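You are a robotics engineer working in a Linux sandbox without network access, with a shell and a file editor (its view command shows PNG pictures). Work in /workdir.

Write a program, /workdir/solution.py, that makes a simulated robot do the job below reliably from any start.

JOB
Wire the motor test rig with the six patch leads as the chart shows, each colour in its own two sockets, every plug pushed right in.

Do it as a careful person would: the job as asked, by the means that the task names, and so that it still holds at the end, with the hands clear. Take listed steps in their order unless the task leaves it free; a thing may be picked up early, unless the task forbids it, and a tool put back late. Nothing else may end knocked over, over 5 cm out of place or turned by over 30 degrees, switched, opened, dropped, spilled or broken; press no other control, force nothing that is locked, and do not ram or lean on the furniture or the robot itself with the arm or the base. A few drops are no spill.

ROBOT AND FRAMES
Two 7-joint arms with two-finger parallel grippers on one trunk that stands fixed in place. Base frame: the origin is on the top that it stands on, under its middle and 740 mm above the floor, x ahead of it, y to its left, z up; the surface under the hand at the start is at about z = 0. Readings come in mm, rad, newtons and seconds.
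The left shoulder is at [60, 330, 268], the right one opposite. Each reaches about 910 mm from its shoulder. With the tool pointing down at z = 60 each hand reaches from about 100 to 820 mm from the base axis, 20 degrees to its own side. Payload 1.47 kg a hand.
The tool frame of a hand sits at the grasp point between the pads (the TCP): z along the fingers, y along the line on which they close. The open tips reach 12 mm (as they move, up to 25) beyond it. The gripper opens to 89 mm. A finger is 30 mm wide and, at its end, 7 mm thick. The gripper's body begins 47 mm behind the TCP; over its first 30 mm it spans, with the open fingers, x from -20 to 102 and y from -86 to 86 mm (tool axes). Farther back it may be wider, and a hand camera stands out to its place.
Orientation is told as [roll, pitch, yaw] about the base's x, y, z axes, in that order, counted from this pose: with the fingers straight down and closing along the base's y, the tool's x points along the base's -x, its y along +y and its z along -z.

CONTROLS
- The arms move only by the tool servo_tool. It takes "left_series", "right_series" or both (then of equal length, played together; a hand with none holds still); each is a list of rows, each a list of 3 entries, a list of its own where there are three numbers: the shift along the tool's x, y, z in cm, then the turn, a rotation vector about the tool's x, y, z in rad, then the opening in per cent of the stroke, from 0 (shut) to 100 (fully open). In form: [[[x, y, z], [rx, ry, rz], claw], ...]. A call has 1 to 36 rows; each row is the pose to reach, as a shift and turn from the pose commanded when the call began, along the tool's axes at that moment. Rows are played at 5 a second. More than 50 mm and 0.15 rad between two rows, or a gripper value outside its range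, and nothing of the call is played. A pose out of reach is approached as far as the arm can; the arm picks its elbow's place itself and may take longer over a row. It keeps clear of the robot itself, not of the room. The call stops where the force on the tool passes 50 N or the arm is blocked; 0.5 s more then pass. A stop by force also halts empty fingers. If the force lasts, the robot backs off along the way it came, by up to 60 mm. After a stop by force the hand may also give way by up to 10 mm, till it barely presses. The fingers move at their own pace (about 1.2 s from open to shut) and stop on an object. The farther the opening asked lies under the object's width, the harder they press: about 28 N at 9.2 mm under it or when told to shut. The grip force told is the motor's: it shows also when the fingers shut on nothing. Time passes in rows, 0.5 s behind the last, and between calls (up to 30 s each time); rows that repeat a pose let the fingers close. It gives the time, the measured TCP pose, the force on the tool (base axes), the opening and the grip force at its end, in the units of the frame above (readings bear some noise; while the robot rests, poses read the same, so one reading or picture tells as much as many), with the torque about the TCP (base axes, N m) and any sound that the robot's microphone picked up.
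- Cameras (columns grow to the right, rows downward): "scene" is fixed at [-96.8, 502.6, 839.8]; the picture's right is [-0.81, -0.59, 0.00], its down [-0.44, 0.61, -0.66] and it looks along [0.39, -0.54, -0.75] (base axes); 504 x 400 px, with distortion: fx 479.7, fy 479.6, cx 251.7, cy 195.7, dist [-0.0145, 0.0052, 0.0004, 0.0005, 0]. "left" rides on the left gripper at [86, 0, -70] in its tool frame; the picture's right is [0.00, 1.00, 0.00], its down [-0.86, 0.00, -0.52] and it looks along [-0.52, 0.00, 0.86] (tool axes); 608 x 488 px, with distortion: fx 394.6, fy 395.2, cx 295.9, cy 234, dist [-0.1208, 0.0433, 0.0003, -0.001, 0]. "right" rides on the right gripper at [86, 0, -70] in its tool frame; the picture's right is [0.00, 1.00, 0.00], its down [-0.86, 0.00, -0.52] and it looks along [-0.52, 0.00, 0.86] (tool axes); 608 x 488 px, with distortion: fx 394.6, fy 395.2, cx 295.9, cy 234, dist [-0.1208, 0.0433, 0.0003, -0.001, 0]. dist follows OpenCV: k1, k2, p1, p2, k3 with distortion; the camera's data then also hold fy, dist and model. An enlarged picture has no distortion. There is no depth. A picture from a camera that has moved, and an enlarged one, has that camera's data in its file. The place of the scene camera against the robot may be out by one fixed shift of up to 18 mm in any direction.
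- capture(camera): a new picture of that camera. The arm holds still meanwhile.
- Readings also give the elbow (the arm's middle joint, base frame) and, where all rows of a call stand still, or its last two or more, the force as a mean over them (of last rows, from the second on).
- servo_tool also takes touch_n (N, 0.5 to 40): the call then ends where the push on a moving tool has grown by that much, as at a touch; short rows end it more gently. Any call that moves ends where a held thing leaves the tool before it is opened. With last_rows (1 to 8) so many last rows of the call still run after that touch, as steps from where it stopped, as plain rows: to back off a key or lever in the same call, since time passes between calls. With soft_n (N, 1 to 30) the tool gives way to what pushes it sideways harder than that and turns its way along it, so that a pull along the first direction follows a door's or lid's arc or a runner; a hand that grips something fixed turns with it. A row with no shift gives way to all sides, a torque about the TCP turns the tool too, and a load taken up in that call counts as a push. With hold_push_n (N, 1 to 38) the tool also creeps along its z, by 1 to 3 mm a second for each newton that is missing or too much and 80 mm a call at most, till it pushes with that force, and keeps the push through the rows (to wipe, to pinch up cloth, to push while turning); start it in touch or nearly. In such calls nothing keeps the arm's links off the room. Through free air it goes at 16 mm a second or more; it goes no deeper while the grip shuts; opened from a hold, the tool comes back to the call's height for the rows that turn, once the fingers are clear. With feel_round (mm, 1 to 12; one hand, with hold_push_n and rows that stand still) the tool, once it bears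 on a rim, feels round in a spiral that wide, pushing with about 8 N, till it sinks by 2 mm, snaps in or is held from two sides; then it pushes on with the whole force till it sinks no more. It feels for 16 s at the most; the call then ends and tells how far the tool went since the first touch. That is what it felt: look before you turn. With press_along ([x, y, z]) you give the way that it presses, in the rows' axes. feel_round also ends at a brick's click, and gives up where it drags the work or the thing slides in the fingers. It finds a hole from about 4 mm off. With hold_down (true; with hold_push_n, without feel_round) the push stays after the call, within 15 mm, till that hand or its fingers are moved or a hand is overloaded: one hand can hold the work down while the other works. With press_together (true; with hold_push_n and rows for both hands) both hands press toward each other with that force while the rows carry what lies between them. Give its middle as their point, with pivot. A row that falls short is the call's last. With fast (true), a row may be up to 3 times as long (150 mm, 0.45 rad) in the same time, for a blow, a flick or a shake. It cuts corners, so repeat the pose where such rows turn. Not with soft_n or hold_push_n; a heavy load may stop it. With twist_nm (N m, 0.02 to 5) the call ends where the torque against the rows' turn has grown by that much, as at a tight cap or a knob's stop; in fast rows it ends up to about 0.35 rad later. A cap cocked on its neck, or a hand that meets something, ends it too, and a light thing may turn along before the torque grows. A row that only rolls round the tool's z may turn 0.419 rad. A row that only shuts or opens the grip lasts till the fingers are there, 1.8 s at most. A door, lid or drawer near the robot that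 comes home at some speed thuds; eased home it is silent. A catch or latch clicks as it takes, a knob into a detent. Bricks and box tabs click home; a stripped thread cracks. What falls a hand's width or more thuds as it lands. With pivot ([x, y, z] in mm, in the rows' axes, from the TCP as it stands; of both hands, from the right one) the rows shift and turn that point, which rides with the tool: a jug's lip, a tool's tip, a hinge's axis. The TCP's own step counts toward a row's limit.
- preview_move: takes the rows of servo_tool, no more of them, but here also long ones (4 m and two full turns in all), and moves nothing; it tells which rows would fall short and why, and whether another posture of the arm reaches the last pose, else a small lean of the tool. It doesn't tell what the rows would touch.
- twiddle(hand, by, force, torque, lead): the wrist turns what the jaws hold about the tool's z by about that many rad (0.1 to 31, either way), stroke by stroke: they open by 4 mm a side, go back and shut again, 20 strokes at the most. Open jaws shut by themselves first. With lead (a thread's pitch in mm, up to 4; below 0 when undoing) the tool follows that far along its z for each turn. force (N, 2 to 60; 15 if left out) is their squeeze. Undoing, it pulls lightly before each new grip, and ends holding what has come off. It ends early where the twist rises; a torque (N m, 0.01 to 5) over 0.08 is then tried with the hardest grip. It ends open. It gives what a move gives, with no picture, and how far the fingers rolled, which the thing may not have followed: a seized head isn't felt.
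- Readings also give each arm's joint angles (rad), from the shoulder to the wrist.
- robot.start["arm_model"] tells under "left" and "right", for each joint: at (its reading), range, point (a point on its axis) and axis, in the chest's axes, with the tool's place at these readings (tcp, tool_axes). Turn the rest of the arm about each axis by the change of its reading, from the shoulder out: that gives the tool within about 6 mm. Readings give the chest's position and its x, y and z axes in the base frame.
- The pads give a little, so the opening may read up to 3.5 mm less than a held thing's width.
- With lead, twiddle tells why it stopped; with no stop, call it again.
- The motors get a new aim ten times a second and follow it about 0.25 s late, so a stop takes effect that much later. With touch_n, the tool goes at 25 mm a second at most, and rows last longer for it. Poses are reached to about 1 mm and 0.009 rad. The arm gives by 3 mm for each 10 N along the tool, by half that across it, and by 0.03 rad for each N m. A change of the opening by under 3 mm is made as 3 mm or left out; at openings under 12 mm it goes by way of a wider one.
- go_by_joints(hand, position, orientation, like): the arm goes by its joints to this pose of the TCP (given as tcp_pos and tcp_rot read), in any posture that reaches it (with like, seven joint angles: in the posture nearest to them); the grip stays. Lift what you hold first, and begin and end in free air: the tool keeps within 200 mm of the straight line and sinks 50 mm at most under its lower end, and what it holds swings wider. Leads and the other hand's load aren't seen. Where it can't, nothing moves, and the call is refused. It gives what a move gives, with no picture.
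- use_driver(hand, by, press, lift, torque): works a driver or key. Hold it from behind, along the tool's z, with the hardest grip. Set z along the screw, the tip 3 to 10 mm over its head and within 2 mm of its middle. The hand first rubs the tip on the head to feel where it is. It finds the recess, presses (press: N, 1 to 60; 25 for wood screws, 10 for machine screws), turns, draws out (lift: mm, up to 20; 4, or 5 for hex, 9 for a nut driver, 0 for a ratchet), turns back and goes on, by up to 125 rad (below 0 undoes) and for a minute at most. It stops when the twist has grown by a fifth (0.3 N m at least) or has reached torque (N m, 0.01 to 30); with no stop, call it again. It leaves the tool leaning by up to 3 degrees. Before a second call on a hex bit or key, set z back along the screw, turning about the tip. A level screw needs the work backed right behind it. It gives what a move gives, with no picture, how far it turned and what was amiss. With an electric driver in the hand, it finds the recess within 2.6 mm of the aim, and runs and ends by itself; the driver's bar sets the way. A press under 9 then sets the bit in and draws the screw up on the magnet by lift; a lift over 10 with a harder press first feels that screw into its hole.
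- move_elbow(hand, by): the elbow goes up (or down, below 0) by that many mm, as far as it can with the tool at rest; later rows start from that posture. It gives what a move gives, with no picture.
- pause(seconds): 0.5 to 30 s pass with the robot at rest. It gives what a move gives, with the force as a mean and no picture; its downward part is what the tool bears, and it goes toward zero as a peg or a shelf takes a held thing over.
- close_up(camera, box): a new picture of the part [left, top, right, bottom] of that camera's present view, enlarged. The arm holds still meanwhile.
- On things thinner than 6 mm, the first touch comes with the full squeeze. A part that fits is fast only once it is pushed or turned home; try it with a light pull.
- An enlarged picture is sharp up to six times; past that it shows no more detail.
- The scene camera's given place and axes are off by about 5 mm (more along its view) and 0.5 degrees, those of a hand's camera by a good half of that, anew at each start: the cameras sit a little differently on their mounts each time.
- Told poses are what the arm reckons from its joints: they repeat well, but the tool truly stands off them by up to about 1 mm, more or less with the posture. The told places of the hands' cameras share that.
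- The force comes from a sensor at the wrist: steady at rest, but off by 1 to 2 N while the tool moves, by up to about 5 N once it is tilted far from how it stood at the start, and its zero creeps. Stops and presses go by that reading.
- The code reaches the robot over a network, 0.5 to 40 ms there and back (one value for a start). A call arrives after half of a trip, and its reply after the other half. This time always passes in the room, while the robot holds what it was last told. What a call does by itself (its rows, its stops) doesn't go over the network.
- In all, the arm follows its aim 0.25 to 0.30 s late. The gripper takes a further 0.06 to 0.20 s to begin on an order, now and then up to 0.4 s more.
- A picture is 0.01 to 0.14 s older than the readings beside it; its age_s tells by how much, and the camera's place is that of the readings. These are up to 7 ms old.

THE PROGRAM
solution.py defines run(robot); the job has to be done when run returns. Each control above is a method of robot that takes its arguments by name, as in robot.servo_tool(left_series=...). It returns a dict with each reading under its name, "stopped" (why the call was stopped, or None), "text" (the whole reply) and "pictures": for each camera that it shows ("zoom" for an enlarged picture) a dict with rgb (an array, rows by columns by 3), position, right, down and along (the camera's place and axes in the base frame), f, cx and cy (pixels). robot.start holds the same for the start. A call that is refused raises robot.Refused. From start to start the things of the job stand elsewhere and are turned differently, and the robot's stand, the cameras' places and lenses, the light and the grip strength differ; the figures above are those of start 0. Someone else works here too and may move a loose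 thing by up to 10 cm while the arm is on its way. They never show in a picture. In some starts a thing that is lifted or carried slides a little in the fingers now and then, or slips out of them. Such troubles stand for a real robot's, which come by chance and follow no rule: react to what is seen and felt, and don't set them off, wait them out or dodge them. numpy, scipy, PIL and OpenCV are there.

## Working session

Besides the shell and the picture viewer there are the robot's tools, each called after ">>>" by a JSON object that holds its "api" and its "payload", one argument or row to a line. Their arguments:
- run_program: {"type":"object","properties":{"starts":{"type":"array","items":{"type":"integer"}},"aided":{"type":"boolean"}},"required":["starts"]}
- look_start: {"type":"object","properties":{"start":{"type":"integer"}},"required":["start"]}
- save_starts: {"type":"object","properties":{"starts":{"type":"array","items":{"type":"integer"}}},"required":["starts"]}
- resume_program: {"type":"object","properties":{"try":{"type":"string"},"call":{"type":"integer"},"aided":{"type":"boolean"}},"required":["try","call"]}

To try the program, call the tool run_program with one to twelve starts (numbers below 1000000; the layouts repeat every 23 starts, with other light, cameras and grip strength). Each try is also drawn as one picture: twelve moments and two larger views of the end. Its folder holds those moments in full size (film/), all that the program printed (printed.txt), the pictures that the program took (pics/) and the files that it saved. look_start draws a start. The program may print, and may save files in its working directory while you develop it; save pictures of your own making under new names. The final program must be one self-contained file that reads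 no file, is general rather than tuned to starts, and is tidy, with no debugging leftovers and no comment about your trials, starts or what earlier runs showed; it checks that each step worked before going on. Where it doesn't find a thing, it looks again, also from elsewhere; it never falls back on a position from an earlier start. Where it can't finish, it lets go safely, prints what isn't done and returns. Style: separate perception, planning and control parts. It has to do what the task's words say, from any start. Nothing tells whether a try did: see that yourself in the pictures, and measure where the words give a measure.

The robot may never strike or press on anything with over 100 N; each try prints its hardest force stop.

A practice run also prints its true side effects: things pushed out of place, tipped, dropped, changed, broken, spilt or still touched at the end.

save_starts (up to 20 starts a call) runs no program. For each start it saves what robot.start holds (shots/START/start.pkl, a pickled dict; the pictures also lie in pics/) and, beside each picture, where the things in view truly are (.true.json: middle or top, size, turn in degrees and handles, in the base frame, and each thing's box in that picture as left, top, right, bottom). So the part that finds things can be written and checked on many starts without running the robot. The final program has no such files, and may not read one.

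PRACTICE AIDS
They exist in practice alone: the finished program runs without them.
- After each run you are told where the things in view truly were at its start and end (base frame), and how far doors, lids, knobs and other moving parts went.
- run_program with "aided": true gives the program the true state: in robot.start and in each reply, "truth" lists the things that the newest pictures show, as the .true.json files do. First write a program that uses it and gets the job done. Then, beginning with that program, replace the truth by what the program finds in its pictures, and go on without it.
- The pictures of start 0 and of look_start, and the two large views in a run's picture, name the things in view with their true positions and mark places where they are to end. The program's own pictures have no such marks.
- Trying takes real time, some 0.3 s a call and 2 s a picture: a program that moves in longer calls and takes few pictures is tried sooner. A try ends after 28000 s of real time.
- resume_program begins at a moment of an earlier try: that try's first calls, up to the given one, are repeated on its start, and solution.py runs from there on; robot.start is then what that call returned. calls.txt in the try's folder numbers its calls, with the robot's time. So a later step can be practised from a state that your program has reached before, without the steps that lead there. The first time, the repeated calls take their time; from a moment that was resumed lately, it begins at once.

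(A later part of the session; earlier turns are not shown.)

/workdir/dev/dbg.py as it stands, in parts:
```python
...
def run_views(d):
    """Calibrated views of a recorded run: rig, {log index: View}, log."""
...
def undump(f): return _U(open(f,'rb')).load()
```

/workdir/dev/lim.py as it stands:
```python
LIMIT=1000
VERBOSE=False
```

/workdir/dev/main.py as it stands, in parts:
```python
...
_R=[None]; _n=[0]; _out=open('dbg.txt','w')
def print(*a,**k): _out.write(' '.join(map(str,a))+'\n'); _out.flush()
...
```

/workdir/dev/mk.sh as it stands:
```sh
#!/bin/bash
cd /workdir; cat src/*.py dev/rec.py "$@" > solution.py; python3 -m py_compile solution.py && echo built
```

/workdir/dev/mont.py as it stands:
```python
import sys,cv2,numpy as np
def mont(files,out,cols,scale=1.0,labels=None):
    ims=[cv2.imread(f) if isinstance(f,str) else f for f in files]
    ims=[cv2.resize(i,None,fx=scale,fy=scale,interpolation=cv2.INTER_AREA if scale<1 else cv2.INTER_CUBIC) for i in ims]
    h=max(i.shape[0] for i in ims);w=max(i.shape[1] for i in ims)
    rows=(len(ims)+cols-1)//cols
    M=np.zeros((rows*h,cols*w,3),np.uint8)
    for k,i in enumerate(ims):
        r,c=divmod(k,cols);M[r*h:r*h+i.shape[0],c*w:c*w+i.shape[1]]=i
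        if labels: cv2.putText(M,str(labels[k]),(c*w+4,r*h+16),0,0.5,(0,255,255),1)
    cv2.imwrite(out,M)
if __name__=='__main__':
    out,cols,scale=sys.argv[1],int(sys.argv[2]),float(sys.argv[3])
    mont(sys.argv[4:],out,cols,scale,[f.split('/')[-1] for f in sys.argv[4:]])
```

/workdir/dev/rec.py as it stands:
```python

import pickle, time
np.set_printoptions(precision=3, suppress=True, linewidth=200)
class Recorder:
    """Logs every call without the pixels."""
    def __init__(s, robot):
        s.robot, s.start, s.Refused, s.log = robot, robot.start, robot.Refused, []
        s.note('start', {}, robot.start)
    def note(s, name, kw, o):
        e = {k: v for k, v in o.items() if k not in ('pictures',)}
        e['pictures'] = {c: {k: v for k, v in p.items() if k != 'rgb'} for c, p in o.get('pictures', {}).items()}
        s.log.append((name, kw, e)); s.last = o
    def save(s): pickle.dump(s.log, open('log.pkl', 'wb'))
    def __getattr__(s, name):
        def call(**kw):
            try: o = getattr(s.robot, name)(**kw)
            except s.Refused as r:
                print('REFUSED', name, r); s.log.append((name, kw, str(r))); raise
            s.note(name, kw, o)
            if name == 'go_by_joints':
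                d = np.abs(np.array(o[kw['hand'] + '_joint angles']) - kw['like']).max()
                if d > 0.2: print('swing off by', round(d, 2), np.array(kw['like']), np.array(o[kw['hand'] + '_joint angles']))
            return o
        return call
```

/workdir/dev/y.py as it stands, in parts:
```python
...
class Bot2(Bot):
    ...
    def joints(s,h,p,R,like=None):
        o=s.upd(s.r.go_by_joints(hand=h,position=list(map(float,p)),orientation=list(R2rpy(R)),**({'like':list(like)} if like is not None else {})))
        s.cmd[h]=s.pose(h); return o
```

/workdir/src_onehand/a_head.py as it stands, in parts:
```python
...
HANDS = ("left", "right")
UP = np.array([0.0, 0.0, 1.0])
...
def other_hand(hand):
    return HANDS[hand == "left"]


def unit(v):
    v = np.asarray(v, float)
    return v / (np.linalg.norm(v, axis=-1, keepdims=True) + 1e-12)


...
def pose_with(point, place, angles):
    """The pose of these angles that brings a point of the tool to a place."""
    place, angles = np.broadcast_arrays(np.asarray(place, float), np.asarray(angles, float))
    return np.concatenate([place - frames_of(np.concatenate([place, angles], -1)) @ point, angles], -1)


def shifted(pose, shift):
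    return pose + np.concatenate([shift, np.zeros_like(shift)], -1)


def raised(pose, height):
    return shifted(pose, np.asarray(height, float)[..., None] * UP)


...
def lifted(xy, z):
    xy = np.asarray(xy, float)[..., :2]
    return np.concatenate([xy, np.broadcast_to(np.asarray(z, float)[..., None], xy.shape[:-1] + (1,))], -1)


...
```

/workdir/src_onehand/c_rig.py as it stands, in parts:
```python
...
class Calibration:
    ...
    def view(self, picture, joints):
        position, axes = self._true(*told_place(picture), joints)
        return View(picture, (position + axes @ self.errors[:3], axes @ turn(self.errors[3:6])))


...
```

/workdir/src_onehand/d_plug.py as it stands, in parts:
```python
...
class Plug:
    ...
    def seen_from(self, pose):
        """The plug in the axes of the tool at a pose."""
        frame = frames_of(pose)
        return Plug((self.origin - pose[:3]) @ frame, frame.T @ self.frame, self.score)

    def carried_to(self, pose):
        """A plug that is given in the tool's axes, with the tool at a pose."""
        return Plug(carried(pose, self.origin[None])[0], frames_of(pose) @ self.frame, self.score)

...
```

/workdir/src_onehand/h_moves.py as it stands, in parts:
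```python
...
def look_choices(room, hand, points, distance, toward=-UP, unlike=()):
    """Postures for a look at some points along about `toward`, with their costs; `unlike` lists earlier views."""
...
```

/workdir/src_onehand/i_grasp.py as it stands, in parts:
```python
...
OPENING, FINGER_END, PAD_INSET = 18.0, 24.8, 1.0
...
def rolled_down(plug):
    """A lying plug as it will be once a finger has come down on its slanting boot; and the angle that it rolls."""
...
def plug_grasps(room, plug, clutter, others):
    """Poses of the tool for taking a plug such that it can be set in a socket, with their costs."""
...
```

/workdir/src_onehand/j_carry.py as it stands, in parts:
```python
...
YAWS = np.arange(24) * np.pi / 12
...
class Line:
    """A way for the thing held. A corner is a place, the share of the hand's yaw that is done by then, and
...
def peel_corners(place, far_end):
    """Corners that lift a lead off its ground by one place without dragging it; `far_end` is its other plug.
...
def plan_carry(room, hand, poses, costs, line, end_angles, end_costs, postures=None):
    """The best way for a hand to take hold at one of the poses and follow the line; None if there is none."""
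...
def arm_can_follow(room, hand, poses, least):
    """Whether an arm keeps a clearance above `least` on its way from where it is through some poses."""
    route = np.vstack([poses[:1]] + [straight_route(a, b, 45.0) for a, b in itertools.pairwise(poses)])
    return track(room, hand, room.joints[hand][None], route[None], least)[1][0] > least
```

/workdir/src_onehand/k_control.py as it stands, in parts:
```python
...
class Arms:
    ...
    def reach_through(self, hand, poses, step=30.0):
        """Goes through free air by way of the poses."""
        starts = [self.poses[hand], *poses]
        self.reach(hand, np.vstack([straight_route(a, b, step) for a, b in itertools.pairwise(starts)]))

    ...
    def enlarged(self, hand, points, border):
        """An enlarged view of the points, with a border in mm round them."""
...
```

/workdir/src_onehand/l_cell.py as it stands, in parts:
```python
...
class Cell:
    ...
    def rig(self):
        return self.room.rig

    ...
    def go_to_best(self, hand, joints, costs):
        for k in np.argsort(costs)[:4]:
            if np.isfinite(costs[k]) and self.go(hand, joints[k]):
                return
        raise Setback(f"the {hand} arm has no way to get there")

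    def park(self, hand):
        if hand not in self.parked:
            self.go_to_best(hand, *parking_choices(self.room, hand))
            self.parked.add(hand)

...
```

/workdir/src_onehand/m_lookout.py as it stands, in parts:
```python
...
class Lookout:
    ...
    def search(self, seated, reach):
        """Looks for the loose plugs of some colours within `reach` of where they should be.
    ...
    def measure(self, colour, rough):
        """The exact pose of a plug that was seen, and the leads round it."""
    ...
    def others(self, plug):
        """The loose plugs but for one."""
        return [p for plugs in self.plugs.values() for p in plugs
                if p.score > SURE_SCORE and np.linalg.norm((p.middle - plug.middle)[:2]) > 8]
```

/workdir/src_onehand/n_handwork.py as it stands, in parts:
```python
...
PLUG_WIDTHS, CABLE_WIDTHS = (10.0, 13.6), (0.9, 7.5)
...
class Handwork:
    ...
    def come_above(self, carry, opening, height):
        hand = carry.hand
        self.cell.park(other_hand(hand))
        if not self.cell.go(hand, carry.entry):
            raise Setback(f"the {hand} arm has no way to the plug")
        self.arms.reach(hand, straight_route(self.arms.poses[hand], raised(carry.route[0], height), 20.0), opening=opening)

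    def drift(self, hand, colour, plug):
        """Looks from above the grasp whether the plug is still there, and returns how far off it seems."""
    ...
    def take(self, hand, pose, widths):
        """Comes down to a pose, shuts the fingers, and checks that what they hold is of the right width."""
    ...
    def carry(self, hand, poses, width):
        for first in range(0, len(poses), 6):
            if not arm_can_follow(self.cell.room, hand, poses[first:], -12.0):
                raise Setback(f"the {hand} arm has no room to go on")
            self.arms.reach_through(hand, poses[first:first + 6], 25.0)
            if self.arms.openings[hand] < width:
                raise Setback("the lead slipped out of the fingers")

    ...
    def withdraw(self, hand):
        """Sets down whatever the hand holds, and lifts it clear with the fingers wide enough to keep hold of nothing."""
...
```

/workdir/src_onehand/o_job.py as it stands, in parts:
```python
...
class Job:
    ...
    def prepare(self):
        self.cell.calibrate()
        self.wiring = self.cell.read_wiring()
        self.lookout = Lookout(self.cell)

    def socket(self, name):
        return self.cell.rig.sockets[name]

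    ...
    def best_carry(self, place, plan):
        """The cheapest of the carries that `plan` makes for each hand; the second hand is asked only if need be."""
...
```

```bash
cd /workdir; cat src/e_leads.py src/e_tangle.py src/h_moves.py
```

```text
# ======================================================================
# Perception: finding the leads
# ======================================================================

COLOURS = ("red", "black", "white", "yellow", "blue", "green")
GREYS = ("black", "white")
SURE_SCORE = 0.55
LAMP_COLOUR = np.array([1.07, 1.0, 0.9], np.float32)


def disc(radius):
    return cv2.getStructuringElement(cv2.MORPH_ELLIPSE, (2 * max(1, int(round(radius))) + 1,) * 2)


def log_colours(rgb):
    return np.log(np.asarray(rgb, np.float32) / LAMP_COLOUR + 8.0)


def hue_likeness(log):
    """How much each pixel looks like each of the four coloured leads."""
    redness, blueness = log[..., 0] - log[..., 1], log[..., 2] - log[..., 1]
    return {"red": sigmoid((redness - 0.62) / 0.07),
            "yellow": (sigmoid((-blueness - 0.74) / 0.06) * sigmoid((0.3 - np.abs(redness - 0.18)) / 0.04)
                       * sigmoid((log[..., 0] - 4.2) / 0.1)),
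            "blue": sigmoid((blueness - 0.46) / 0.035),
            "green": sigmoid((-redness - blueness - 0.5) / 0.08) * sigmoid((-redness - 0.2) / 0.05)}


def lead_maps(view, px_per_mm):
    """For each colour, where a lead of it stands out from its ground, and where one could be at all."""
    log = log_colours(cv2.GaussianBlur(view.rgb, (0, 0), 0.8))
    salient = hue_likeness(log)
    plain = 1 - np.max(list(salient.values()), 0)
    shrink = min(1.0, 1.5 / px_per_mm)

    def ground(image, operation):
        small = cv2.resize(image, None, fx=shrink, fy=shrink, interpolation=cv2.INTER_AREA)
        return cv2.resize(cv2.morphologyEx(small, operation, disc(11 * px_per_mm * shrink)), image.shape[::-1])

    least, most = log.min(-1), log.max(-1)
    bright = np.percentile(most, 90)
    possible = {**salient, "black": plain * sigmoid((bright - 0.65 - most) / 0.1),
                "white": plain * sigmoid((least - bright + 0.95) / 0.1) * sigmoid((0.42 - (most - least)) / 0.04)}
    salient["black"] = possible["black"] * sigmoid((ground(most, cv2.MORPH_CLOSE) - most - 0.45) / 0.08)
    salient["white"] = possible["white"] * sigmoid((least - ground(least, cv2.MORPH_OPEN) - 0.17) / 0.04)
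    return salient, possible


def cast(view, uv, rig, lift=0.0):
    """Where pixels' rays meet the table or what stands on it, all raised by `lift`; and whether that is an upright face."""
    rays = view.rays(uv)
    eye, local = rig.to_local(view.position), rays @ rig.axes
    local = np.where(np.abs(local) < 1e-6, 1e-6, local)
    depth = np.where(local[..., 2] < 0, (lift - eye[2]) / local[..., 2], 1e4)
    upright = np.zeros(depth.shape, bool)
    for x0, x1, y0, y1, top in SURFACES:
        a, b = (np.array([x0, y0, -1.0]) - eye) / local, (np.array([x1, y1, top + lift]) - eye) / local
        entries = np.minimum(a, b)
        entry = entries.max(-1)
        hit = (entry < np.maximum(a, b).min(-1)) & (entry > 0) & (entry < depth)
        depth, upright = np.where(hit, entry, depth), np.where(hit, entries[..., 2] < entry, upright)
    return view.position + depth[..., None] * rays, upright


def ground_map(view, rig):
    """For each pixel, the point of the table or the rig that it shows, and whether that is on an upright face."""
    coarse = grid(np.arange(0, view.size[1], 4), np.arange(0, view.size[0], 4))[:, ::-1] + 1.5
    ground = np.column_stack(cast(view, coarse, rig)).astype(np.float32)
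    return cv2.resize(ground.reshape(-(-view.size[1] // 4), -1, 4), tuple(view.size))


def blobs(view, salient, px_per_mm, most):
    """Pixel places of the strongest spots of about a plug's size."""
    shrink = 1.0 / px_per_mm
    small = cv2.resize(salient, None, fx=shrink, fy=shrink, interpolation=cv2.INTER_AREA)
    inside, around = (cv2.filter2D(small, -1, ring_kernel(*radii, 1.0)) for radii in ((-1, 5.5), (19, 25)))
    thick = cv2.GaussianBlur(np.clip(inside - 0.55, 0, None), (0, 0), 3.5) * np.clip(1 - 2.0 * around, 0, 1)
    rows, columns = np.nonzero((thick == cv2.dilate(thick, disc(7))) & (thick > 0.035))
    order = np.argsort(-thick[rows, columns])[:most]
    return (np.c_[columns, rows][order] + 0.5) / shrink - 0.5


def plug_frames():
    """Frames spread over all the ways that a plug can lie."""
    frames = []
    for tilt in np.radians([0, 22, 45, 62, 77, 90, 108, 130, 155, 180]):
        for azimuth in np.linspace(0, 2 * np.pi, max(1, int(round(22 * np.sin(tilt)))), endpoint=False):
            pin, side = np.sin(tilt) * level(azimuth) - np.cos(tilt) * UP, level(azimuth + np.pi / 2)
            boots = turn(np.arange(14)[:, None] * np.pi / 7 * pin) @ side
            frames += [np.c_[boot, np.cross(pin, boot), pin] for boot in boots]
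    return np.array(frames)


PLUG_FRAMES = plug_frames()


def fit_plug(views, possible, middles, tries):
    """The best fitting plug whose body's middle is near one of the places given."""
    fitter = PlugFitter(views, possible, middles[0])
    frames = np.tile(PLUG_FRAMES, (len(middles), 1, 1))
    origins = np.repeat(middles, len(PLUG_FRAMES), 0) - BODY_MIDDLE * frames[:, :, 2]
    return fitter.best_twin(fitter.best_twin(fitter.best_of(origins, frames, 1.8, tries)))


def find_plugs(view, room, colours):
    """The plugs that one view shows, roughly placed."""
    rig = room.rig
    scale = view.px_per_mm(cast(view, view.size / 2, rig)[0])
    salient, possible = lead_maps(view, scale)
    salient["black"] = salient["black"] * (1 - ground_map(view, rig)[..., 3])
    plugs = []
    for colour in colours:
        for uv in blobs(view, salient[colour], scale, 8):
            middle = cast(view, uv, rig, BODY_RADIUS)[0]
            if view.contains(uv, 8 * scale) and room.is_open_ground(view.position, middle):
                near = middle + lifted(grid([0, -3, 3], [0, -3, 3]), 0)
                plug = fit_plug([view], [possible[colour]], near, 6)
                plug = plug.moved(view.position + (plug.origin - view.position)
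                                  * (middle - view.position)[2] / (plug.middle - view.position)[2] - plug.origin)
                in_socket = np.linalg.norm((rig.to_base(SOCKET_POINTS) - middle)[:, :2], axis=1).min() < 16
                if colour == "black" and (rig.height(middle) == BOARD_Z or in_socket and abs(plug.pin[2]) > 0.8):
                    plug.score -= 0.2
                plugs.append((colour, plug))
    return plugs


def triangulate(views, salient, near):
    """The middle of the spot of a lead's colour near a place, as two or more views show it."""
    offsets = grid(np.arange(-14, 15, 2), np.arange(-14, 15, 2), np.arange(-24, 37, 2))
    points = near + offsets[near[2] + offsets[:, 2] > 3]
    merit = np.exp(-0.5 * (((points - near) / [25, 25, 45]) ** 2).sum(1))
    for view, image in zip(views, salient):
        scale = view.px_per_mm(near)
        shrink = min(1.0, 2.0 / scale)
        small = cv2.resize(image, None, fx=shrink, fy=shrink, interpolation=cv2.INTER_AREA)
        merit *= sample(cv2.GaussianBlur(small, (0, 0), 5.5 * scale * shrink), view.project(points) * shrink) + 0.05
    return points[merit.argmax()]


def settled(plug, rig):
    """The plug set down on the surface, if it was measured to lie about on it."""
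    skin = plug.skin()
    gap = (skin[:, 2] - rig.height(skin, -1.5)).min()
    return plug.moved(-gap * UP) if -3.0 < gap < 1.3 else plug


def near_pose(plug, shift, spin):
    """A prior for the fitter that keeps a plug within about `shift` mm and `spin` rad of a pose."""
    return lambda origin, frame: np.r_[(origin - plug.origin) / shift, turn_between(plug.frame, frame) / spin]


class StandingPlugFitter(PlugFitter):
    """Fits a plug that stands in a socket, right home or not."""

    def telling(self, points, parts):
        return (parts != FACE) & (points[..., 2] > PANEL_Z + 0.5)

    def fit(self, socket):
        def in_socket(origin, frame):
            return np.r_[np.cross(socket - origin, frame[:, 2]) / 1.0, frame[:2, 2] / 0.1]

        plugs = [seated_plug(socket + proud * UP, boot) for proud, boot in grid(range(0, 14, 2), np.arange(36) * np.pi / 18)]
        return self.best_of(np.array([p.origin for p in plugs]), np.array([p.frame for p in plugs]), 1.8, 5, in_socket)


class HeldPlugFitter(PlugFitter):
    """Fits a plug between the fingers of the tool at a pose, by what shows of it in a view from the side."""

    INSIDE = grid([-3.5, 0, 3.5], [-3.5, 0, 3.5], [-12, -6, 0, 4, 7.5])

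    def __init__(self, view, colour, pose):
        super().__init__([view], [lead_maps(view, view.px_per_mm(pose[:3]))[1][colour]], pose[:3])
        self.pose, self.tool = pose, frames_of(pose)

    def shown(self, points):
        """Which points no finger hides."""
        eye = (self.views[0].position - self.pose[:3]) @ self.tool
        rays = (points - self.pose[:3]) @ self.tool - eye
        fingers = hand_boxes(2 * BODY_RADIUS)[:10]
        shown = np.ones(points.shape[:-1], bool)
        for box in fingers[fingers[:, 2] * eye[1] > 0]:
            a, b = (box[0::2] - 0.7 - eye) / rays, (box[1::2] + 0.7 - eye) / rays
            shown &= np.minimum(a, b).max(-1) > np.maximum(a, b).min(-1)
        return shown

    def telling(self, points, parts):
        return np.isin(parts, (BODY, HEAD, FOOT, PIN)) & self.shown(points)

    def colour_share(self, origins, frames):
        points = self.INSIDE @ frames.transpose(0, 2, 1) + origins[:, None]
        shown = self.shown(points)
        return ((sample(self.possible[0], self.views[0].project(points)) * shown).sum(1) + 1) / (shown.sum(1) + 1.5)

    def fit(self, held):
        """The plug in the tool's axes; `held` is how it should sit there."""
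        expected, closing = held.carried_to(self.pose), self.tool[:, 1]

        def between_pads(origin, frame):
            return np.r_[(origin - self.pose[:3]) @ closing / 0.1, frame[:, 2] @ closing / 0.005,
                         frame[:, 1] @ expected.boot / 0.1]

        across, along, swing = grid(np.arange(-10.5, 11, 1.5), np.arange(-6, 13, 2), np.radians(np.arange(-35, 36, 5))).T
        origins = expected.origin + np.c_[across, along] @ [np.cross(closing, expected.pin), expected.pin]
        frames = turn(swing[:, None] * closing) @ expected.frame
        return self.best_of(origins, frames, 1.5, 8, between_pads).seen_from(self.pose)

# ======================================================================
# Perception: what lies round a plug, and which lead lies on which
# ======================================================================

def cable_maps(view, px_per_mm):
    """For each colour, where a lead surely is: shadows and sunlit bench are left out."""
    salient = lead_maps(view, px_per_mm)[0]
    log = log_colours(cv2.GaussianBlur(view.rgb, (0, 0), 0.8))
    most, least = log.max(-1), log.min(-1)
    dark = sigmoid((np.percentile(most, 70) - 0.85 - most) / 0.08) * sigmoid((0.34 - (most - least)) / 0.03)
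    black = cv2.morphologyEx(salient["black"] * dark, cv2.MORPH_CLOSE, disc(1.0 * px_per_mm))
    return {**salient, "black": black, "white": salient["white"] * sigmoid((0.28 - (most - least)) / 0.02)}


def behind_plug(eye, points, plug, margin):
    """Whether each point's line of sight meets the plug, and whether it does so before the point."""
    local, eye = (points - plug.origin) @ plug.frame, (eye - plug.origin) @ plug.frame
    rays = unit(local - eye)
    meets = (_passes_cylinder(local, rays, 2, BODY_RADIUS + margin, BODY_TOP - margin, BODY_FOOT + margin)
             | _passes_cylinder(local, rays, 2, PIN_RADIUS + margin, BODY_FOOT, PIN_TIP + margin)
             | _passes_cylinder(local, rays, 0, 3.0 + margin, 0.0, BOOT_END))
    return meets, meets & (((local - BODY_MIDDLE * UP) * rays).sum(-1) > 0)


class Clutter:
    """The leads round a place as a map of heights, from two or more views. A plug that is named is left out,
    and so are black and white on the rig's panels, which are printed in them."""

    CELL, REACH = 1.25, 45.0

    def __init__(self, views, rig, place, colour, plug=None):
        self.low = place[:2] - self.REACH
        ticks = np.arange(0, 2 * self.REACH, self.CELL)
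        columns = self.low + grid(ticks, ticks)
        ground = rig.height(columns)
        levels = np.arange(max(ground.min(), place[2] - 45) + CABLE_RADIUS, place[2] + 32, 1.5)
        points = lifted(np.repeat(columns[:, None], len(levels), 1), levels)
        printed = within(BOARD, rig.to_local(lifted(columns, 0)), 4)
        filled = {c: (levels > ground[:, None] + 1.0) & ~(printed[:, None] & (c in GREYS)) for c in COLOURS}
        for i, view in enumerate(views):
            scale = view.px_per_mm(place)
            uv = view.project(points) + (scale * plug.slides[i] if plug else 0)
            meets, hidden = behind_plug(view.position, points, plug, 1.0) if plug else np.zeros(2, bool)
            for c, image in cable_maps(view, scale).items():
                image = cv2.dilate(cv2.erode(image, disc(0.7 * scale)), disc((1.3 if i else 0.7) * scale))
                there = (sample(image, uv) > 0.5) & view.contains(uv) & ~(meets if c in (colour, *GREYS) else hidden)
                filled[c] &= there | (hidden & (i > 0))
        self.points = {c: points[filled[c]] for c in COLOURS}
        if plug:
            filled[colour] &= np.linalg.norm(points - plug.boot_end - 2 * plug.boot, axis=-1) > 8
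        self.tops = (np.any(list(filled.values()), 0) * levels).max(1).reshape(len(ticks), -1).astype(np.float32)

    def heights(self, points, margin):
        """The height of the highest lead within `margin` of each point; zero where there is none."""
        tops = np.pad(cv2.dilate(self.tops, disc(margin / self.CELL)) if margin else self.tops, 1)
        cells = np.clip(np.round((points[..., :2] - self.low) / self.CELL).astype(int) + 1, 0, len(tops) - 1)
        return tops[cells[..., 0], cells[..., 1]]


def loose_leads(view, room, colours):
    """The points where a view shows leads, by colour, and the pairs (upper, lower) where one cuts across another."""
    shrink = 2.0 / view.px_per_mm(cast(view, view.size / 2, room.rig)[0])

    def small(image):
        return cv2.resize(image, None, fx=shrink, fy=shrink, interpolation=cv2.INTER_AREA)

    ground, maps = small(ground_map(view, room.rig)), cable_maps(view, 2.0 / shrink)
    local = room.rig.to_local(ground[..., :3])
    bench = ~within(TRAY, local) & (local[..., 1] > SIDE_WALL_Y) & (room.chart.distance(ground[..., :3]) > 5)
    plain = bench & (ground[..., 3] < 0.1) & ~within(BOARD, local, 4)
    masks = {c: ndimage.binary_opening((small(maps[c]) > 0.5) & (plain if c in GREYS else bench), disc(1)) for c in colours}
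    pairs = set()
    for lower, mask in masks.items():
        bridged = np.zeros(mask.shape, bool)
        for way in level(np.arange(12) * np.pi / 12)[:, :2]:
            for gap in (6, 10, 16):
                steps = [np.round(sign * (gap + more) * way).astype(int) for sign in (1, -1) for more in (0, 4, 8)]
                bridged |= np.all([np.roll(mask, step, (0, 1)) for step in steps], 0)
        pairs |= {(upper, lower) for upper in masks if upper != lower and (bridged & masks[upper]).sum() > 12}
    return {c: ground[::5, ::5, :3][mask[::5, ::5]] for c, mask in masks.items()}, pairs


# ======================================================================
# Planning: moves through free air, and where to look from
# ======================================================================

SIGHT = unit(CAMERA_AXES @ [0.0, -0.22, 1.0])
JOINT_WEIGHTS = np.array([1.0, 1.0, 1.0, 1.0, 0.8, 0.8, 0.6])
SAFE_MARGIN = 20.0


def travel_cost(start, goals):
    change = np.abs(goals - start) * JOINT_WEIGHTS
    return change.max(-1) + 0.15 * change.sum(-1)


def tightness(margin):
    """A cost that grows as a clearance shrinks."""
    return np.where(margin > 0, (np.maximum(45 - margin, 0) / 22) ** 2, np.inf)


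def free_path(room, hand, goal, rng):
    """Postures that lead to the goal by straight joint moves, or None."""
    start = room.joints[hand]
    need = min(SAFE_MARGIN, *(room.arm_margin(hand, np.array([start, goal]), True) - 3))

    def clear(a, b):
        a, b = (x.copy() for x in np.broadcast_arrays(np.atleast_2d(a), np.atleast_2d(b)))
        good = np.ones(len(a), bool)
        for shares in (np.arange(1, 4) / 4, np.arange(1, 16, 2) / 16, np.r_[2:32:8, 6:32:8, 1:32:2] / 32):
            if good.any():
                between = a[good, None] + shares[:, None] * (b - a)[good, None]
                good[good] = room.arm_margin(hand, between.reshape(-1, 7), True).reshape(-1, len(shares)).min(1) > need
        return good

    if clear(start, goal)[0]:
        return [goal]
    spread = rng.uniform(0.1, 0.9, (500, 1))
    vias = start + rng.uniform(0, 1, (500, 1)) * (goal - start) + spread * rng.normal(size=(500, 7))
    vias = vias[room.arm_margin(hand, vias, True) > SAFE_MARGIN + 10]
    vias = vias[np.argsort(travel_cost(start, vias) + travel_cost(vias, goal))[:160]]
    from_start, to_goal = clear(start, vias), clear(vias, goal)
    if (from_start & to_goal).any():
        return [vias[from_start & to_goal][0], goal]
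    for first in vias[from_start][:25]:
        seconds = vias[to_goal][:25]
        linked = clear(first, seconds) if len(seconds) else np.zeros(0, bool)
        if linked.any():
            return [first, seconds[linked][0], goal]
    return None


def in_picture(poses, points):
    """For each pose, which points the hand camera shows clear of the open fingers."""
    local = (points - carried(poses, CAMERA_PLACE[None])) @ (frames_of(poses) @ CAMERA_AXES)
    x, y = (local[..., i] / np.maximum(local[..., 2], 1.0) for i in range(2))
    return (np.abs(x) < 0.74) & (y > -0.58) & (y < 0.11)


def look_choices(room, hand, points, distance, toward=-UP, unlike=()):
    """Postures for a look at some points along about `toward`, with their costs; `unlike` lists earlier views."""
    points = np.atleast_2d(points)
    angles = grid([-0.4, 0.0, 0.4], np.arange(-1.05, 1.8, 0.35), np.arange(12) * np.pi / 6)
    poses = pose_with(CAMERA_PLACE + distance * SIGHT, points.mean(0), angles)
    sights = frames_of(poses) @ SIGHT
    costs = 5.0 * np.arccos(np.clip(sights @ toward, -1, 1)) ** 2 + 12.0 * (1 - in_picture(poses, points).mean(1))
    for earlier in unlike:
        before = unit(points.mean(0) - earlier.position)
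        costs += 14.0 * np.maximum(0.5 - np.arccos(np.clip(sights @ before, -1, 1)), 0)
    best = np.argsort(costs)[:60]
    joints, numbers = room.kinematics[hand].postures(poses[best], room.joints[hand])
    numbers = best[numbers]
    if len(joints) == 0:
        return joints, np.zeros(0)
    hidden = room.robot_hides(hand, joints, carried(poses[numbers], CAMERA_PLACE[None])[:, 0], points)
    return joints, (costs[numbers] + 12.0 * hidden.mean(1) + 0.6 * travel_cost(room.joints[hand], joints)
                    + tightness(room.arm_margin(hand, joints, True)))


def side_look_choices(room, hand, held, pose):
    """Postures for a look at the plug that the other hand holds at a pose, about along the line on which it closes."""
    plug, closing = held.carried_to(pose), frames_of(pose)[:, 1]
    options = [look_choices(room, hand, [plug.tip, plug.tip - 10 * plug.pin], distance, unit(side * closing - 0.45 * UP))
               for distance in (260.0, 380.0) for side in (1, -1)]
    return np.vstack([joints for joints, _ in options]), np.concatenate([costs for _, costs in options])


def parking_choices(room, hand):
    """Upright postures that leave the bench to the other arm, with their costs."""
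    arm = room.kinematics[hand]
    bearings = np.sign(arm.shoulder[1]) * arm.sense * np.array([0.0, 0.3, 0.6, 0.9])
    joints = np.array([[bearing, -0.45, 0.0, 1.5, 0.0, 1.9, 0.0] for bearing in bearings])
    joints[:, 6] = np.clip(room.joints[hand][6], -2.0, 2.0)
    return joints, 0.5 * (0.9 - np.abs(bearings)) + tightness(room.arm_margin(hand, joints, True))


def cleared_for(room, hand):
    """The room as it will be once the other arm is parked."""
    other = other_hand(hand)
    joints, costs = parking_choices(room.with_posture(hand, parking_choices(room, hand)[0][-1]), other)
    return room.with_posture(other, joints[costs.argmin()])
```

```bash
cd /workdir
cat > dev/e20.py <<'E'
def hang_one(job,colour,r):
    cell,arms,work,look=job.cell,job.arms,job.work,job.lookout; room=cell.room
    look.search({colour:[]},125.0)
    seen=look.plugs[colour]; best=None
    meet=lifted(np.mean([job.socket(n) for n in job.wiring[colour]],0),370); meet[0]=max(meet[0],300)
    for rough in seen:
        far=next((p for p in seen if p is not rough),None)
        plug,clutter=look.measure(colour,rough)
        rolled=rolled_down(plug)[0]
        poses,costs=plug_grasps(room,rolled,clutter,look.others(plug))
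        if not len(poses): continue
        line=Line(peel_corners(plug.origin,far)+[(meet,1,0)])
        ends=np.tile(YAWS[:,None]*UP,(len(poses),1,1))
        c=job.best_carry(plug.origin,lambda hand,room:[plan_carry(room,hand,poses,costs,line,ends,np.zeros((len(poses),24)))])
        if c: c.plug=plug; best=c; break
    if best is None: print('no plan',colour); return
    hand=best.hand; other=other_hand(hand)
    work.come_above(best,OPENING,40.0); work.take(hand,shifted(best.route[0],work.drift(hand,colour,best.plug)),PLUG_WIDTHS)
    held=rolled.seen_from(best.route[0])
    work.carry(hand,best.route[1:],10.0)
    spot=held.carried_to(arms.poses[hand]).boot_end-180*UP
    views=[]; rec=[]
    def shot(tag):
        v=arms.enlarged(other,spot,85.0); rec.append((tag,len(r.log)-1)); print('shot',colour,tag,len(r.log)-1,round(r.clock(),1)); return v
    toward=unit(unit(lifted(spot-arms.kinematics[other].shoulder,0))-0.5*UP)
    for k in range(3):
        cell.go_to_best(other,*look_choices(cell.room,other,spot,280.0,toward,views))
        views.append(shot('view'))
        if k==0: arms.view(other); r.pause(seconds=0.5); shot('again')
    pose=arms.poses[hand]; tcp=held.carried_to(pose).boot_end
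    sign=-np.sign(arms.joints[hand][6])*arms.kinematics[hand].sense
    for s in (sign,-sign):
        goal=pose_with(held.boot_end,tcp,pose[3:]+s*1.57*UP)
        if arm_can_follow(cell.room,hand,np.array([pose,goal]),5):
            arms.reach_through(hand,[goal]); shot('spun0'); 
            for t in (0.5,0.5,1.0,2.0): r.pause(seconds=t); shot('spun')
            arms.reach_through(hand,[pose]); break
    pickle.dump(dict(colour=colour,hand=hand,held=held,pose=pose,spot=spot,rec=rec,plug=best.plug,far=far),open(f'hang_{colour}.pkl','wb'))
    cell.park(other)
    work.carry(hand,raised(best.route[::-1][1:-1],10),10.0); work.withdraw(hand)
def run(robot):
    r=_R[0]=Recorder(robot); job=None; t0=time.time()
    try:
        job=Job(r); job.prepare()
        pickle.dump((job.cell.rig.place,{h:c.errors for h,c in job.arms.calibrations.items()}),open('cal2.pkl','wb'))
        k=int(abs(robot.start['left_tcp_pos'][0])*10)%3
        for colour in [('white','blue','black'),('black','yellow','white'),('red','green','white')][k]:
            try: hang_one(job,colour,r)
            except Setback as s:
                print('Setback',s)
                for hand in set(HANDS)-job.cell.parked: job.work.withdraw(hand)
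            if r.clock()>330: break
    except BaseException: print(traceback.format_exc()[-900:])
    sys.stdout.write(f'END {r.clock()}\n'); r.save()
E
dev/mk.sh dev/main.py dev/lim.py dev/e20.py
```

```text
built
```

>>> {"api": "run_program", "payload": {
  "starts": [0,3,6,12,20],
  "aided": true
}}

```text
start 0: the program ran to its end; ended at 356 s after 259 calls; force stops 0; side effects: none; picture: runs/032_start0/film.png
truly, at the start (base frame, mm): red patch lead middle [272.0, 312.0, 24.0]; red banana plug middle [373.0, 315.0, 26.0], turned -178.0 degrees; black patch lead middle [406.0, 225.0, 17.0]; black banana plug middle [314.0, 255.0, 26.0], turned -5.0 degrees; black banana plug middle [472.0, 203.0, 6.0], turned -103.0 degrees; white patch lead middle [330.0, 285.0, 24.0]; white banana plug middle [230.0, 289.0, 24.0], turned 0.0 degrees; white banana plug middle [430.0, 289.0, 24.0], turned 180.0 degrees; yellow patch lead middle [330.0, -323.0, 24.0]; yellow banana plug middle [230.0, -319.0, 24.0], turned 0.0 degrees; yellow banana plug middle [430.0, -319.0, 24.0], turned 180.0 degrees; blue patch lead middle [356.0, -329.0, 26.0]; blue banana plug middle [304.0, -309.0, 26.0], turned 50.0 degrees; blue banana plug middle [351.0, -294.0, 26.0], turned -32.0 degrees; green patch lead middle [391.0, -347.0, 29.0]; green banana plug middle [293.0, -369.0, 27.0], turned 13.0 degrees
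truly, at the end (base frame, mm): red patch lead middle [266.0, 320.0, 28.0]; red banana plug middle [169.0, 318.0, 7.0], turned 43.0 degrees; red banana plug middle [363.0, 315.0, 28.0], turned -176.0 degrees; black patch lead middle [406.0, 225.0, 17.0]; black banana plug middle [314.0, 255.0, 26.0], turned -5.0 degrees; black banana plug middle [472.0, 203.0, 6.0], turned -103.0 degrees; white patch lead middle [330.0, 273.0, 28.0]; white banana plug middle [239.0, 284.0, 27.0], turned -43.0 degrees; white banana plug middle [429.0, 288.0, 26.0], turned -179.0 degrees; yellow patch lead middle [330.0, -323.0, 24.0]; yellow banana plug middle [230.0, -319.0, 24.0], turned 0.0 degrees; yellow banana plug middle [430.0, -319.0, 24.0], turned 180.0 degrees; blue patch lead middle [356.0, -329.0, 27.0]; blue banana plug middle [304.0, -309.0, 26.0], turned 50.0 degrees; blue banana plug middle [351.0, -294.0, 26.0], turned -32.0 degrees; green patch lead middle [438.0, -410.0, 27.0]
END 355.9

start 3: the program ran to its end; ended at 335 s after 228 calls; force stops 0; side effects: none; picture: runs/032_start3/film.png
truly, at the start (base frame, mm): red patch lead middle [330.0, 279.0, 24.0]; red banana plug middle [230.0, 283.0, 24.0], turned 0.0 degrees; red banana plug middle [430.0, 283.0, 24.0], turned 180.0 degrees; black patch lead middle [390.0, 198.0, 19.0]; black banana plug middle [315.0, 212.0, 26.0], turned 85.0 degrees; black banana plug middle [475.0, 162.0, 6.0], turned 145.0 degrees; white patch lead middle [268.0, 225.0, 29.0]; white banana plug middle [180.0, 235.0, 10.0], turned 102.0 degrees; white banana plug middle [368.0, 217.0, 27.0], turned 177.0 degrees; yellow patch lead middle [253.0, -355.0, 24.0]; yellow banana plug middle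 [161.0, -328.0, 8.0], turned -68.0 degrees; yellow banana plug middle [351.0, -348.0, 26.0], turned -163.0 degrees; blue patch lead middle [297.0, -365.0, 27.0]; blue banana plug middle [247.0, -395.0, 26.0], turned -150.0 degrees; blue banana plug middle [347.0, -335.0, 35.0], turned 7.0 degrees; green patch lead middle [436.0, -401.0, 21.0]
truly, at the end (base frame, mm): red patch lead middle [333.0, 281.0, 23.0]; red banana plug middle [246.0, 256.0, 27.0], turned -21.0 degrees; red banana plug middle [423.0, 325.0, 7.0], turned -164.0 degrees; black patch lead middle [390.0, 198.0, 19.0]; black banana plug middle [315.0, 212.0, 26.0], turned 85.0 degrees; white patch lead middle [268.0, 225.0, 28.0]; white banana plug middle [181.0, 241.0, 10.0], turned 101.0 degrees; white banana plug middle [364.0, 217.0, 28.0], turned -169.0 degrees; yellow patch lead middle [253.0, -355.0, 24.0]; yellow banana plug middle [161.0, -328.0, 8.0], turned -68.0 degrees; yellow banana plug middle [351.0, -348.0, 26.0], turned -163.0 degrees; blue patch lead middle [297.0, -365.0, 27.0]; blue banana plug middle [247.0, -395.0, 26.0], turned -150.0 degrees; blue banana plug middle [347.0, -335.0, 35.0], turned 7.0 degrees; green patch lead middle [442.0, -405.0, 22.0]; green banana plug middle [347.0, -427.0, 27.0], turned 25.0 degrees
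END 334.9

start 6: the program ran to its end; ended at 293 s after 195 calls; force stops 0; side effects: none; picture: runs/032_start6/film.png
truly, at the start (base frame, mm): red patch lead middle [335.0, 204.0, 29.0]; red banana plug middle [298.0, 205.0, 28.0], turned 92.0 degrees; red banana plug middle [351.0, 222.0, 29.0], turned 100.0 degrees; black patch lead middle [257.0, 139.0, 23.0]; black banana plug middle [161.0, 137.0, 7.0], turned 57.0 degrees; black banana plug middle [357.0, 128.0, 26.0], turned 176.0 degrees; white patch lead middle [255.0, 179.0, 23.0]; white banana plug middle [169.0, 176.0, 8.0], turned -56.0 degrees; white banana plug middle [355.0, 192.0, 28.0], turned -171.0 degrees; yellow patch lead middle [274.0, -404.0, 29.0]; yellow banana plug middle [190.0, -393.0, 7.0], turned -44.0 degrees; yellow banana plug middle [374.0, -400.0, 27.0], turned -175.0 degrees; blue patch lead middle [341.0, -426.0, 34.0]; blue banana plug middle [305.0, -415.0, 26.0], turned 22.0 degrees; blue banana plug middle [335.0, -384.0, 33.0], turned -134.0 degrees; green patch lead middle [267.0, -463.0, 30.0]
truly, at the end (base frame, mm): red patch lead middle [158.0, 175.0, 10.0]; red banana plug middle [180.0, 204.0, 7.0], turned -33.0 degrees; red banana plug middle [163.0, 153.0, 11.0], turned -27.0 degrees; black patch lead middle [256.0, 138.0, 23.0]; black banana plug middle [161.0, 136.0, 7.0], turned 57.0 degrees; black banana plug middle [356.0, 128.0, 26.0], turned 176.0 degrees; white patch lead middle [253.0, 186.0, 33.0]; white banana plug middle [173.0, 180.0, 10.0], turned -85.0 degrees; white banana plug middle [350.0, 186.0, 27.0], turned 168.0 degrees; yellow patch lead middle [274.0, -399.0, 28.0]; yellow banana plug middle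 [190.0, -392.0, 8.0], turned -43.0 degrees; yellow banana plug middle [374.0, -400.0, 26.0], turned 178.0 degrees; blue patch lead middle [337.0, -409.0, 36.0]; blue banana plug middle [299.0, -412.0, 26.0], turned 39.0 degrees; blue banana plug middle [333.0, -378.0, 26.0], turned -142.0 degrees; green patch lead middle [260.0, -456.0, 27.0]
END 293.1

start 12: the program ran to its end; ended at 334 s after 241 calls; force stops 0; side effects: none; picture: runs/032_start12/film.png
truly, at the start (base frame, mm): red patch lead middle [280.0, 79.0, 24.0]; red banana plug middle [180.0, 83.0, 24.0], turned 0.0 degrees; red banana plug middle [380.0, 83.0, 24.0], turned 180.0 degrees; black patch lead middle [345.0, 11.0, 22.0]; black banana plug middle [264.0, 13.0, 26.0], turned 93.0 degrees; black banana plug middle [428.0, -37.0, 19.0], turned 112.0 degrees; white patch lead middle [413.0, 44.0, 19.0]; white banana plug middle [314.0, 58.0, 26.0], turned -12.0 degrees; white banana plug middle [486.0, 58.0, 6.0], turned -34.0 degrees; yellow patch lead middle [265.0, -649.0, 18.0]; yellow banana plug middle [211.0, -688.0, 6.0], turned -110.0 degrees; yellow banana plug middle [305.0, -586.0, 26.0], turned 9.0 degrees; blue patch lead middle [278.0, -557.0, 24.0]; blue banana plug middle [251.0, -557.0, 25.0], turned 120.0 degrees; blue banana plug middle [304.0, -542.0, 26.0], turned 8.0 degrees; green patch lead middle [182.0, -617.0, 23.0]
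truly, at the end (base frame, mm): red patch lead middle [280.0, 79.0, 24.0]; red banana plug middle [180.0, 83.0, 24.0], turned 0.0 degrees; red banana plug middle [380.0, 83.0, 24.0], turned 180.0 degrees; black patch lead middle [335.0, -15.0, 29.0]; black banana plug middle [261.0, 25.0, 30.0], turned 50.0 degrees; white patch lead middle [412.0, 36.0, 21.0]; white banana plug middle [317.0, 58.0, 27.0], turned -26.0 degrees; white banana plug middle [487.0, 43.0, 6.0], turned -48.0 degrees; yellow patch lead middle [298.0, -639.0, 19.0]; yellow banana plug middle [255.0, -682.0, 5.0], turned -103.0 degrees; yellow banana plug middle [311.0, -572.0, 27.0], turned 39.0 degrees; blue patch lead middle [278.0, -557.0, 24.0]; blue banana plug middle [251.0, -557.0, 25.0], turned 120.0 degrees; blue banana plug middle [304.0, -542.0, 26.0], turned 8.0 degrees; green patch lead middle [154.0, -655.0, 3.0]; green banana plug middle [78.0, -600.0, 16.0], turned -19.0 degrees
END 334.4

start 20: the program ran to its end; ended at 308 s after 208 calls; force stops 0; side effects: none; picture: runs/032_start20/film.png
truly, at the start (base frame, mm): red patch lead middle [222.0, 182.0, 23.0]; red banana plug middle [133.0, 160.0, 7.0], turned -1.0 degrees; red banana plug middle [320.0, 205.0, 22.0], turned -170.0 degrees; black patch lead middle [347.0, 75.0, 15.0]; black banana plug middle [266.0, 101.0, 25.0], turned -79.0 degrees; black banana plug middle [438.0, 94.0, 6.0], turned -98.0 degrees; white patch lead middle [198.0, 142.0, 23.0]; white banana plug middle [129.0, 119.0, 9.0], turned -140.0 degrees; white banana plug middle [296.0, 153.0, 26.0], turned 179.0 degrees; yellow patch lead middle [407.0, -438.0, 17.0]; yellow banana plug middle [327.0, -471.0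, 28.0], turned 43.0 degrees; yellow banana plug middle [478.0, -471.0, 6.0], turned -165.0 degrees; blue patch lead middle [302.0, -495.0, 23.0]; blue banana plug middle [247.0, -468.0, 26.0], turned -79.0 degrees; blue banana plug middle [303.0, -444.0, 26.0], turned -15.0 degrees; green patch lead middle [286.0, -587.0, 4.0]
truly, at the end (base frame, mm): red patch lead middle [222.0, 182.0, 23.0]; red banana plug middle [320.0, 205.0, 22.0], turned -170.0 degrees; black patch lead middle [342.0, 57.0, 16.0]; black banana plug middle [434.0, 26.0, 7.0], turned -153.0 degrees; white patch lead middle [355.0, -33.0, 71.0]; white banana plug middle [348.0, -27.0, 57.0], turned 165.0 degrees; white banana plug middle [314.0, -84.0, 51.0], turned 35.0 degrees; yellow patch lead middle [421.0, -447.0, 25.0]; yellow banana plug middle [376.0, -503.0, 29.0], turned 76.0 degrees; yellow banana plug middle [477.0, -471.0, 6.0], turned -168.0 degrees; blue patch lead middle [338.0, -500.0, 27.0]; blue banana plug middle [292.0, -497.0, 26.0], turned -70.0 degrees; blue banana plug middle [308.0, -449.0, 28.0], turned 0.0 degrees; green patch lead middle [286.0, -587.0, 4.0]; green banana plug middle [205.0, -588.0, 6.0], turned -48.0 degrees; green banana plug middle [379.0, -578.0, 6.0], turned 166.0 degrees
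END 308.3
```

```bash
cd /workdir; for s in 0 3 6 12 20; do echo == $s; grep -v "^shot\|calib\|search\|measure\|drift\|shut" runs/032_start$s/dbg.txt | cut -c1-200; ls runs/032_start$s/hang_*; done
cat > dev/t.py <<'E'
from dbg import *
rows=[]
for f in sorted(glob.glob('/workdir/runs/032_start*/hang_*.pkl')):
    d=os.path.dirname(f); h=undump(f); rig,view,log=run_views(d)
    ims=[cv2.resize(view(i).rgb[...,::-1],(250,200),interpolation=cv2.INTER_AREA) for t,i in h['rec'][:7]]
    ims+= [np.zeros((200,250,3),np.uint8)]*(7-len(ims))
    rows.append(np.hstack([ims[k] for k in (0,2,3,4,6)]))
print(len(rows))
cv2.imwrite('/workdir/view/a.png',np.vstack(rows[:7])); cv2.imwrite('/workdir/view/b.png',np.vstack(rows[7:]))
E
cd dev; python3 t.py
```

```text
== 0
swing off by 0.26 [ 1.376 -0.001 -0.364  2.064  0.098  1.083  1.991] [ 1.115  0.003 -0.103  2.061  0.099  1.086  1.993]
REFUSED go_by_joints it found no way there; nothing moved
REFUSED go_by_joints it found no way there; nothing moved
REFUSED go_by_joints it found no way there; nothing moved
REFUSED go_by_joints it found no way there; nothing moved
REFUSED go_by_joints it found no way there; nothing moved
REFUSED go_by_joints it found no way there; nothing moved
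REFUSED go_by_joints it found no way there; nothing moved
REFUSED go_by_joints it found no way there; nothing moved
REFUSED go_by_joints it found no way there; nothing moved
REFUSED go_by_joints it found no way there; nothing moved
REFUSED go_by_joints it found no way there; nothing moved
REFUSED go_by_joints it found no way there; nothing moved
runs/032_start0/hang_green.pkl
runs/032_start0/hang_red.pkl
runs/032_start0/hang_white.pkl
== 3
runs/032_start3/hang_green.pkl
runs/032_start3/hang_red.pkl
runs/032_start3/hang_white.pkl
== 6
swing off by 0.4 [ 1.357  0.012 -0.342  2.066  0.066  1.078 -0.532] [ 0.958  0.012  0.061  2.066  0.056  1.079 -0.525]
Setback something stops the fingers 5 mm too high
runs/032_start6/hang_green.pkl
runs/032_start6/hang_white.pkl
== 12
swing off by 0.4 [ 1.871  1.175 -2.707  2.004  0.767  1.944  2.496] [ 2.274  1.016 -2.717  2.042  0.552  1.719  2.745]
runs/032_start12/hang_black.pkl
runs/032_start12/hang_white.pkl
runs/032_start12/hang_yellow.pkl
== 20
Setback the right arm has no way to get there
runs/032_start20/hang_black.pkl
runs/032_start20/hang_blue.pkl
13
```

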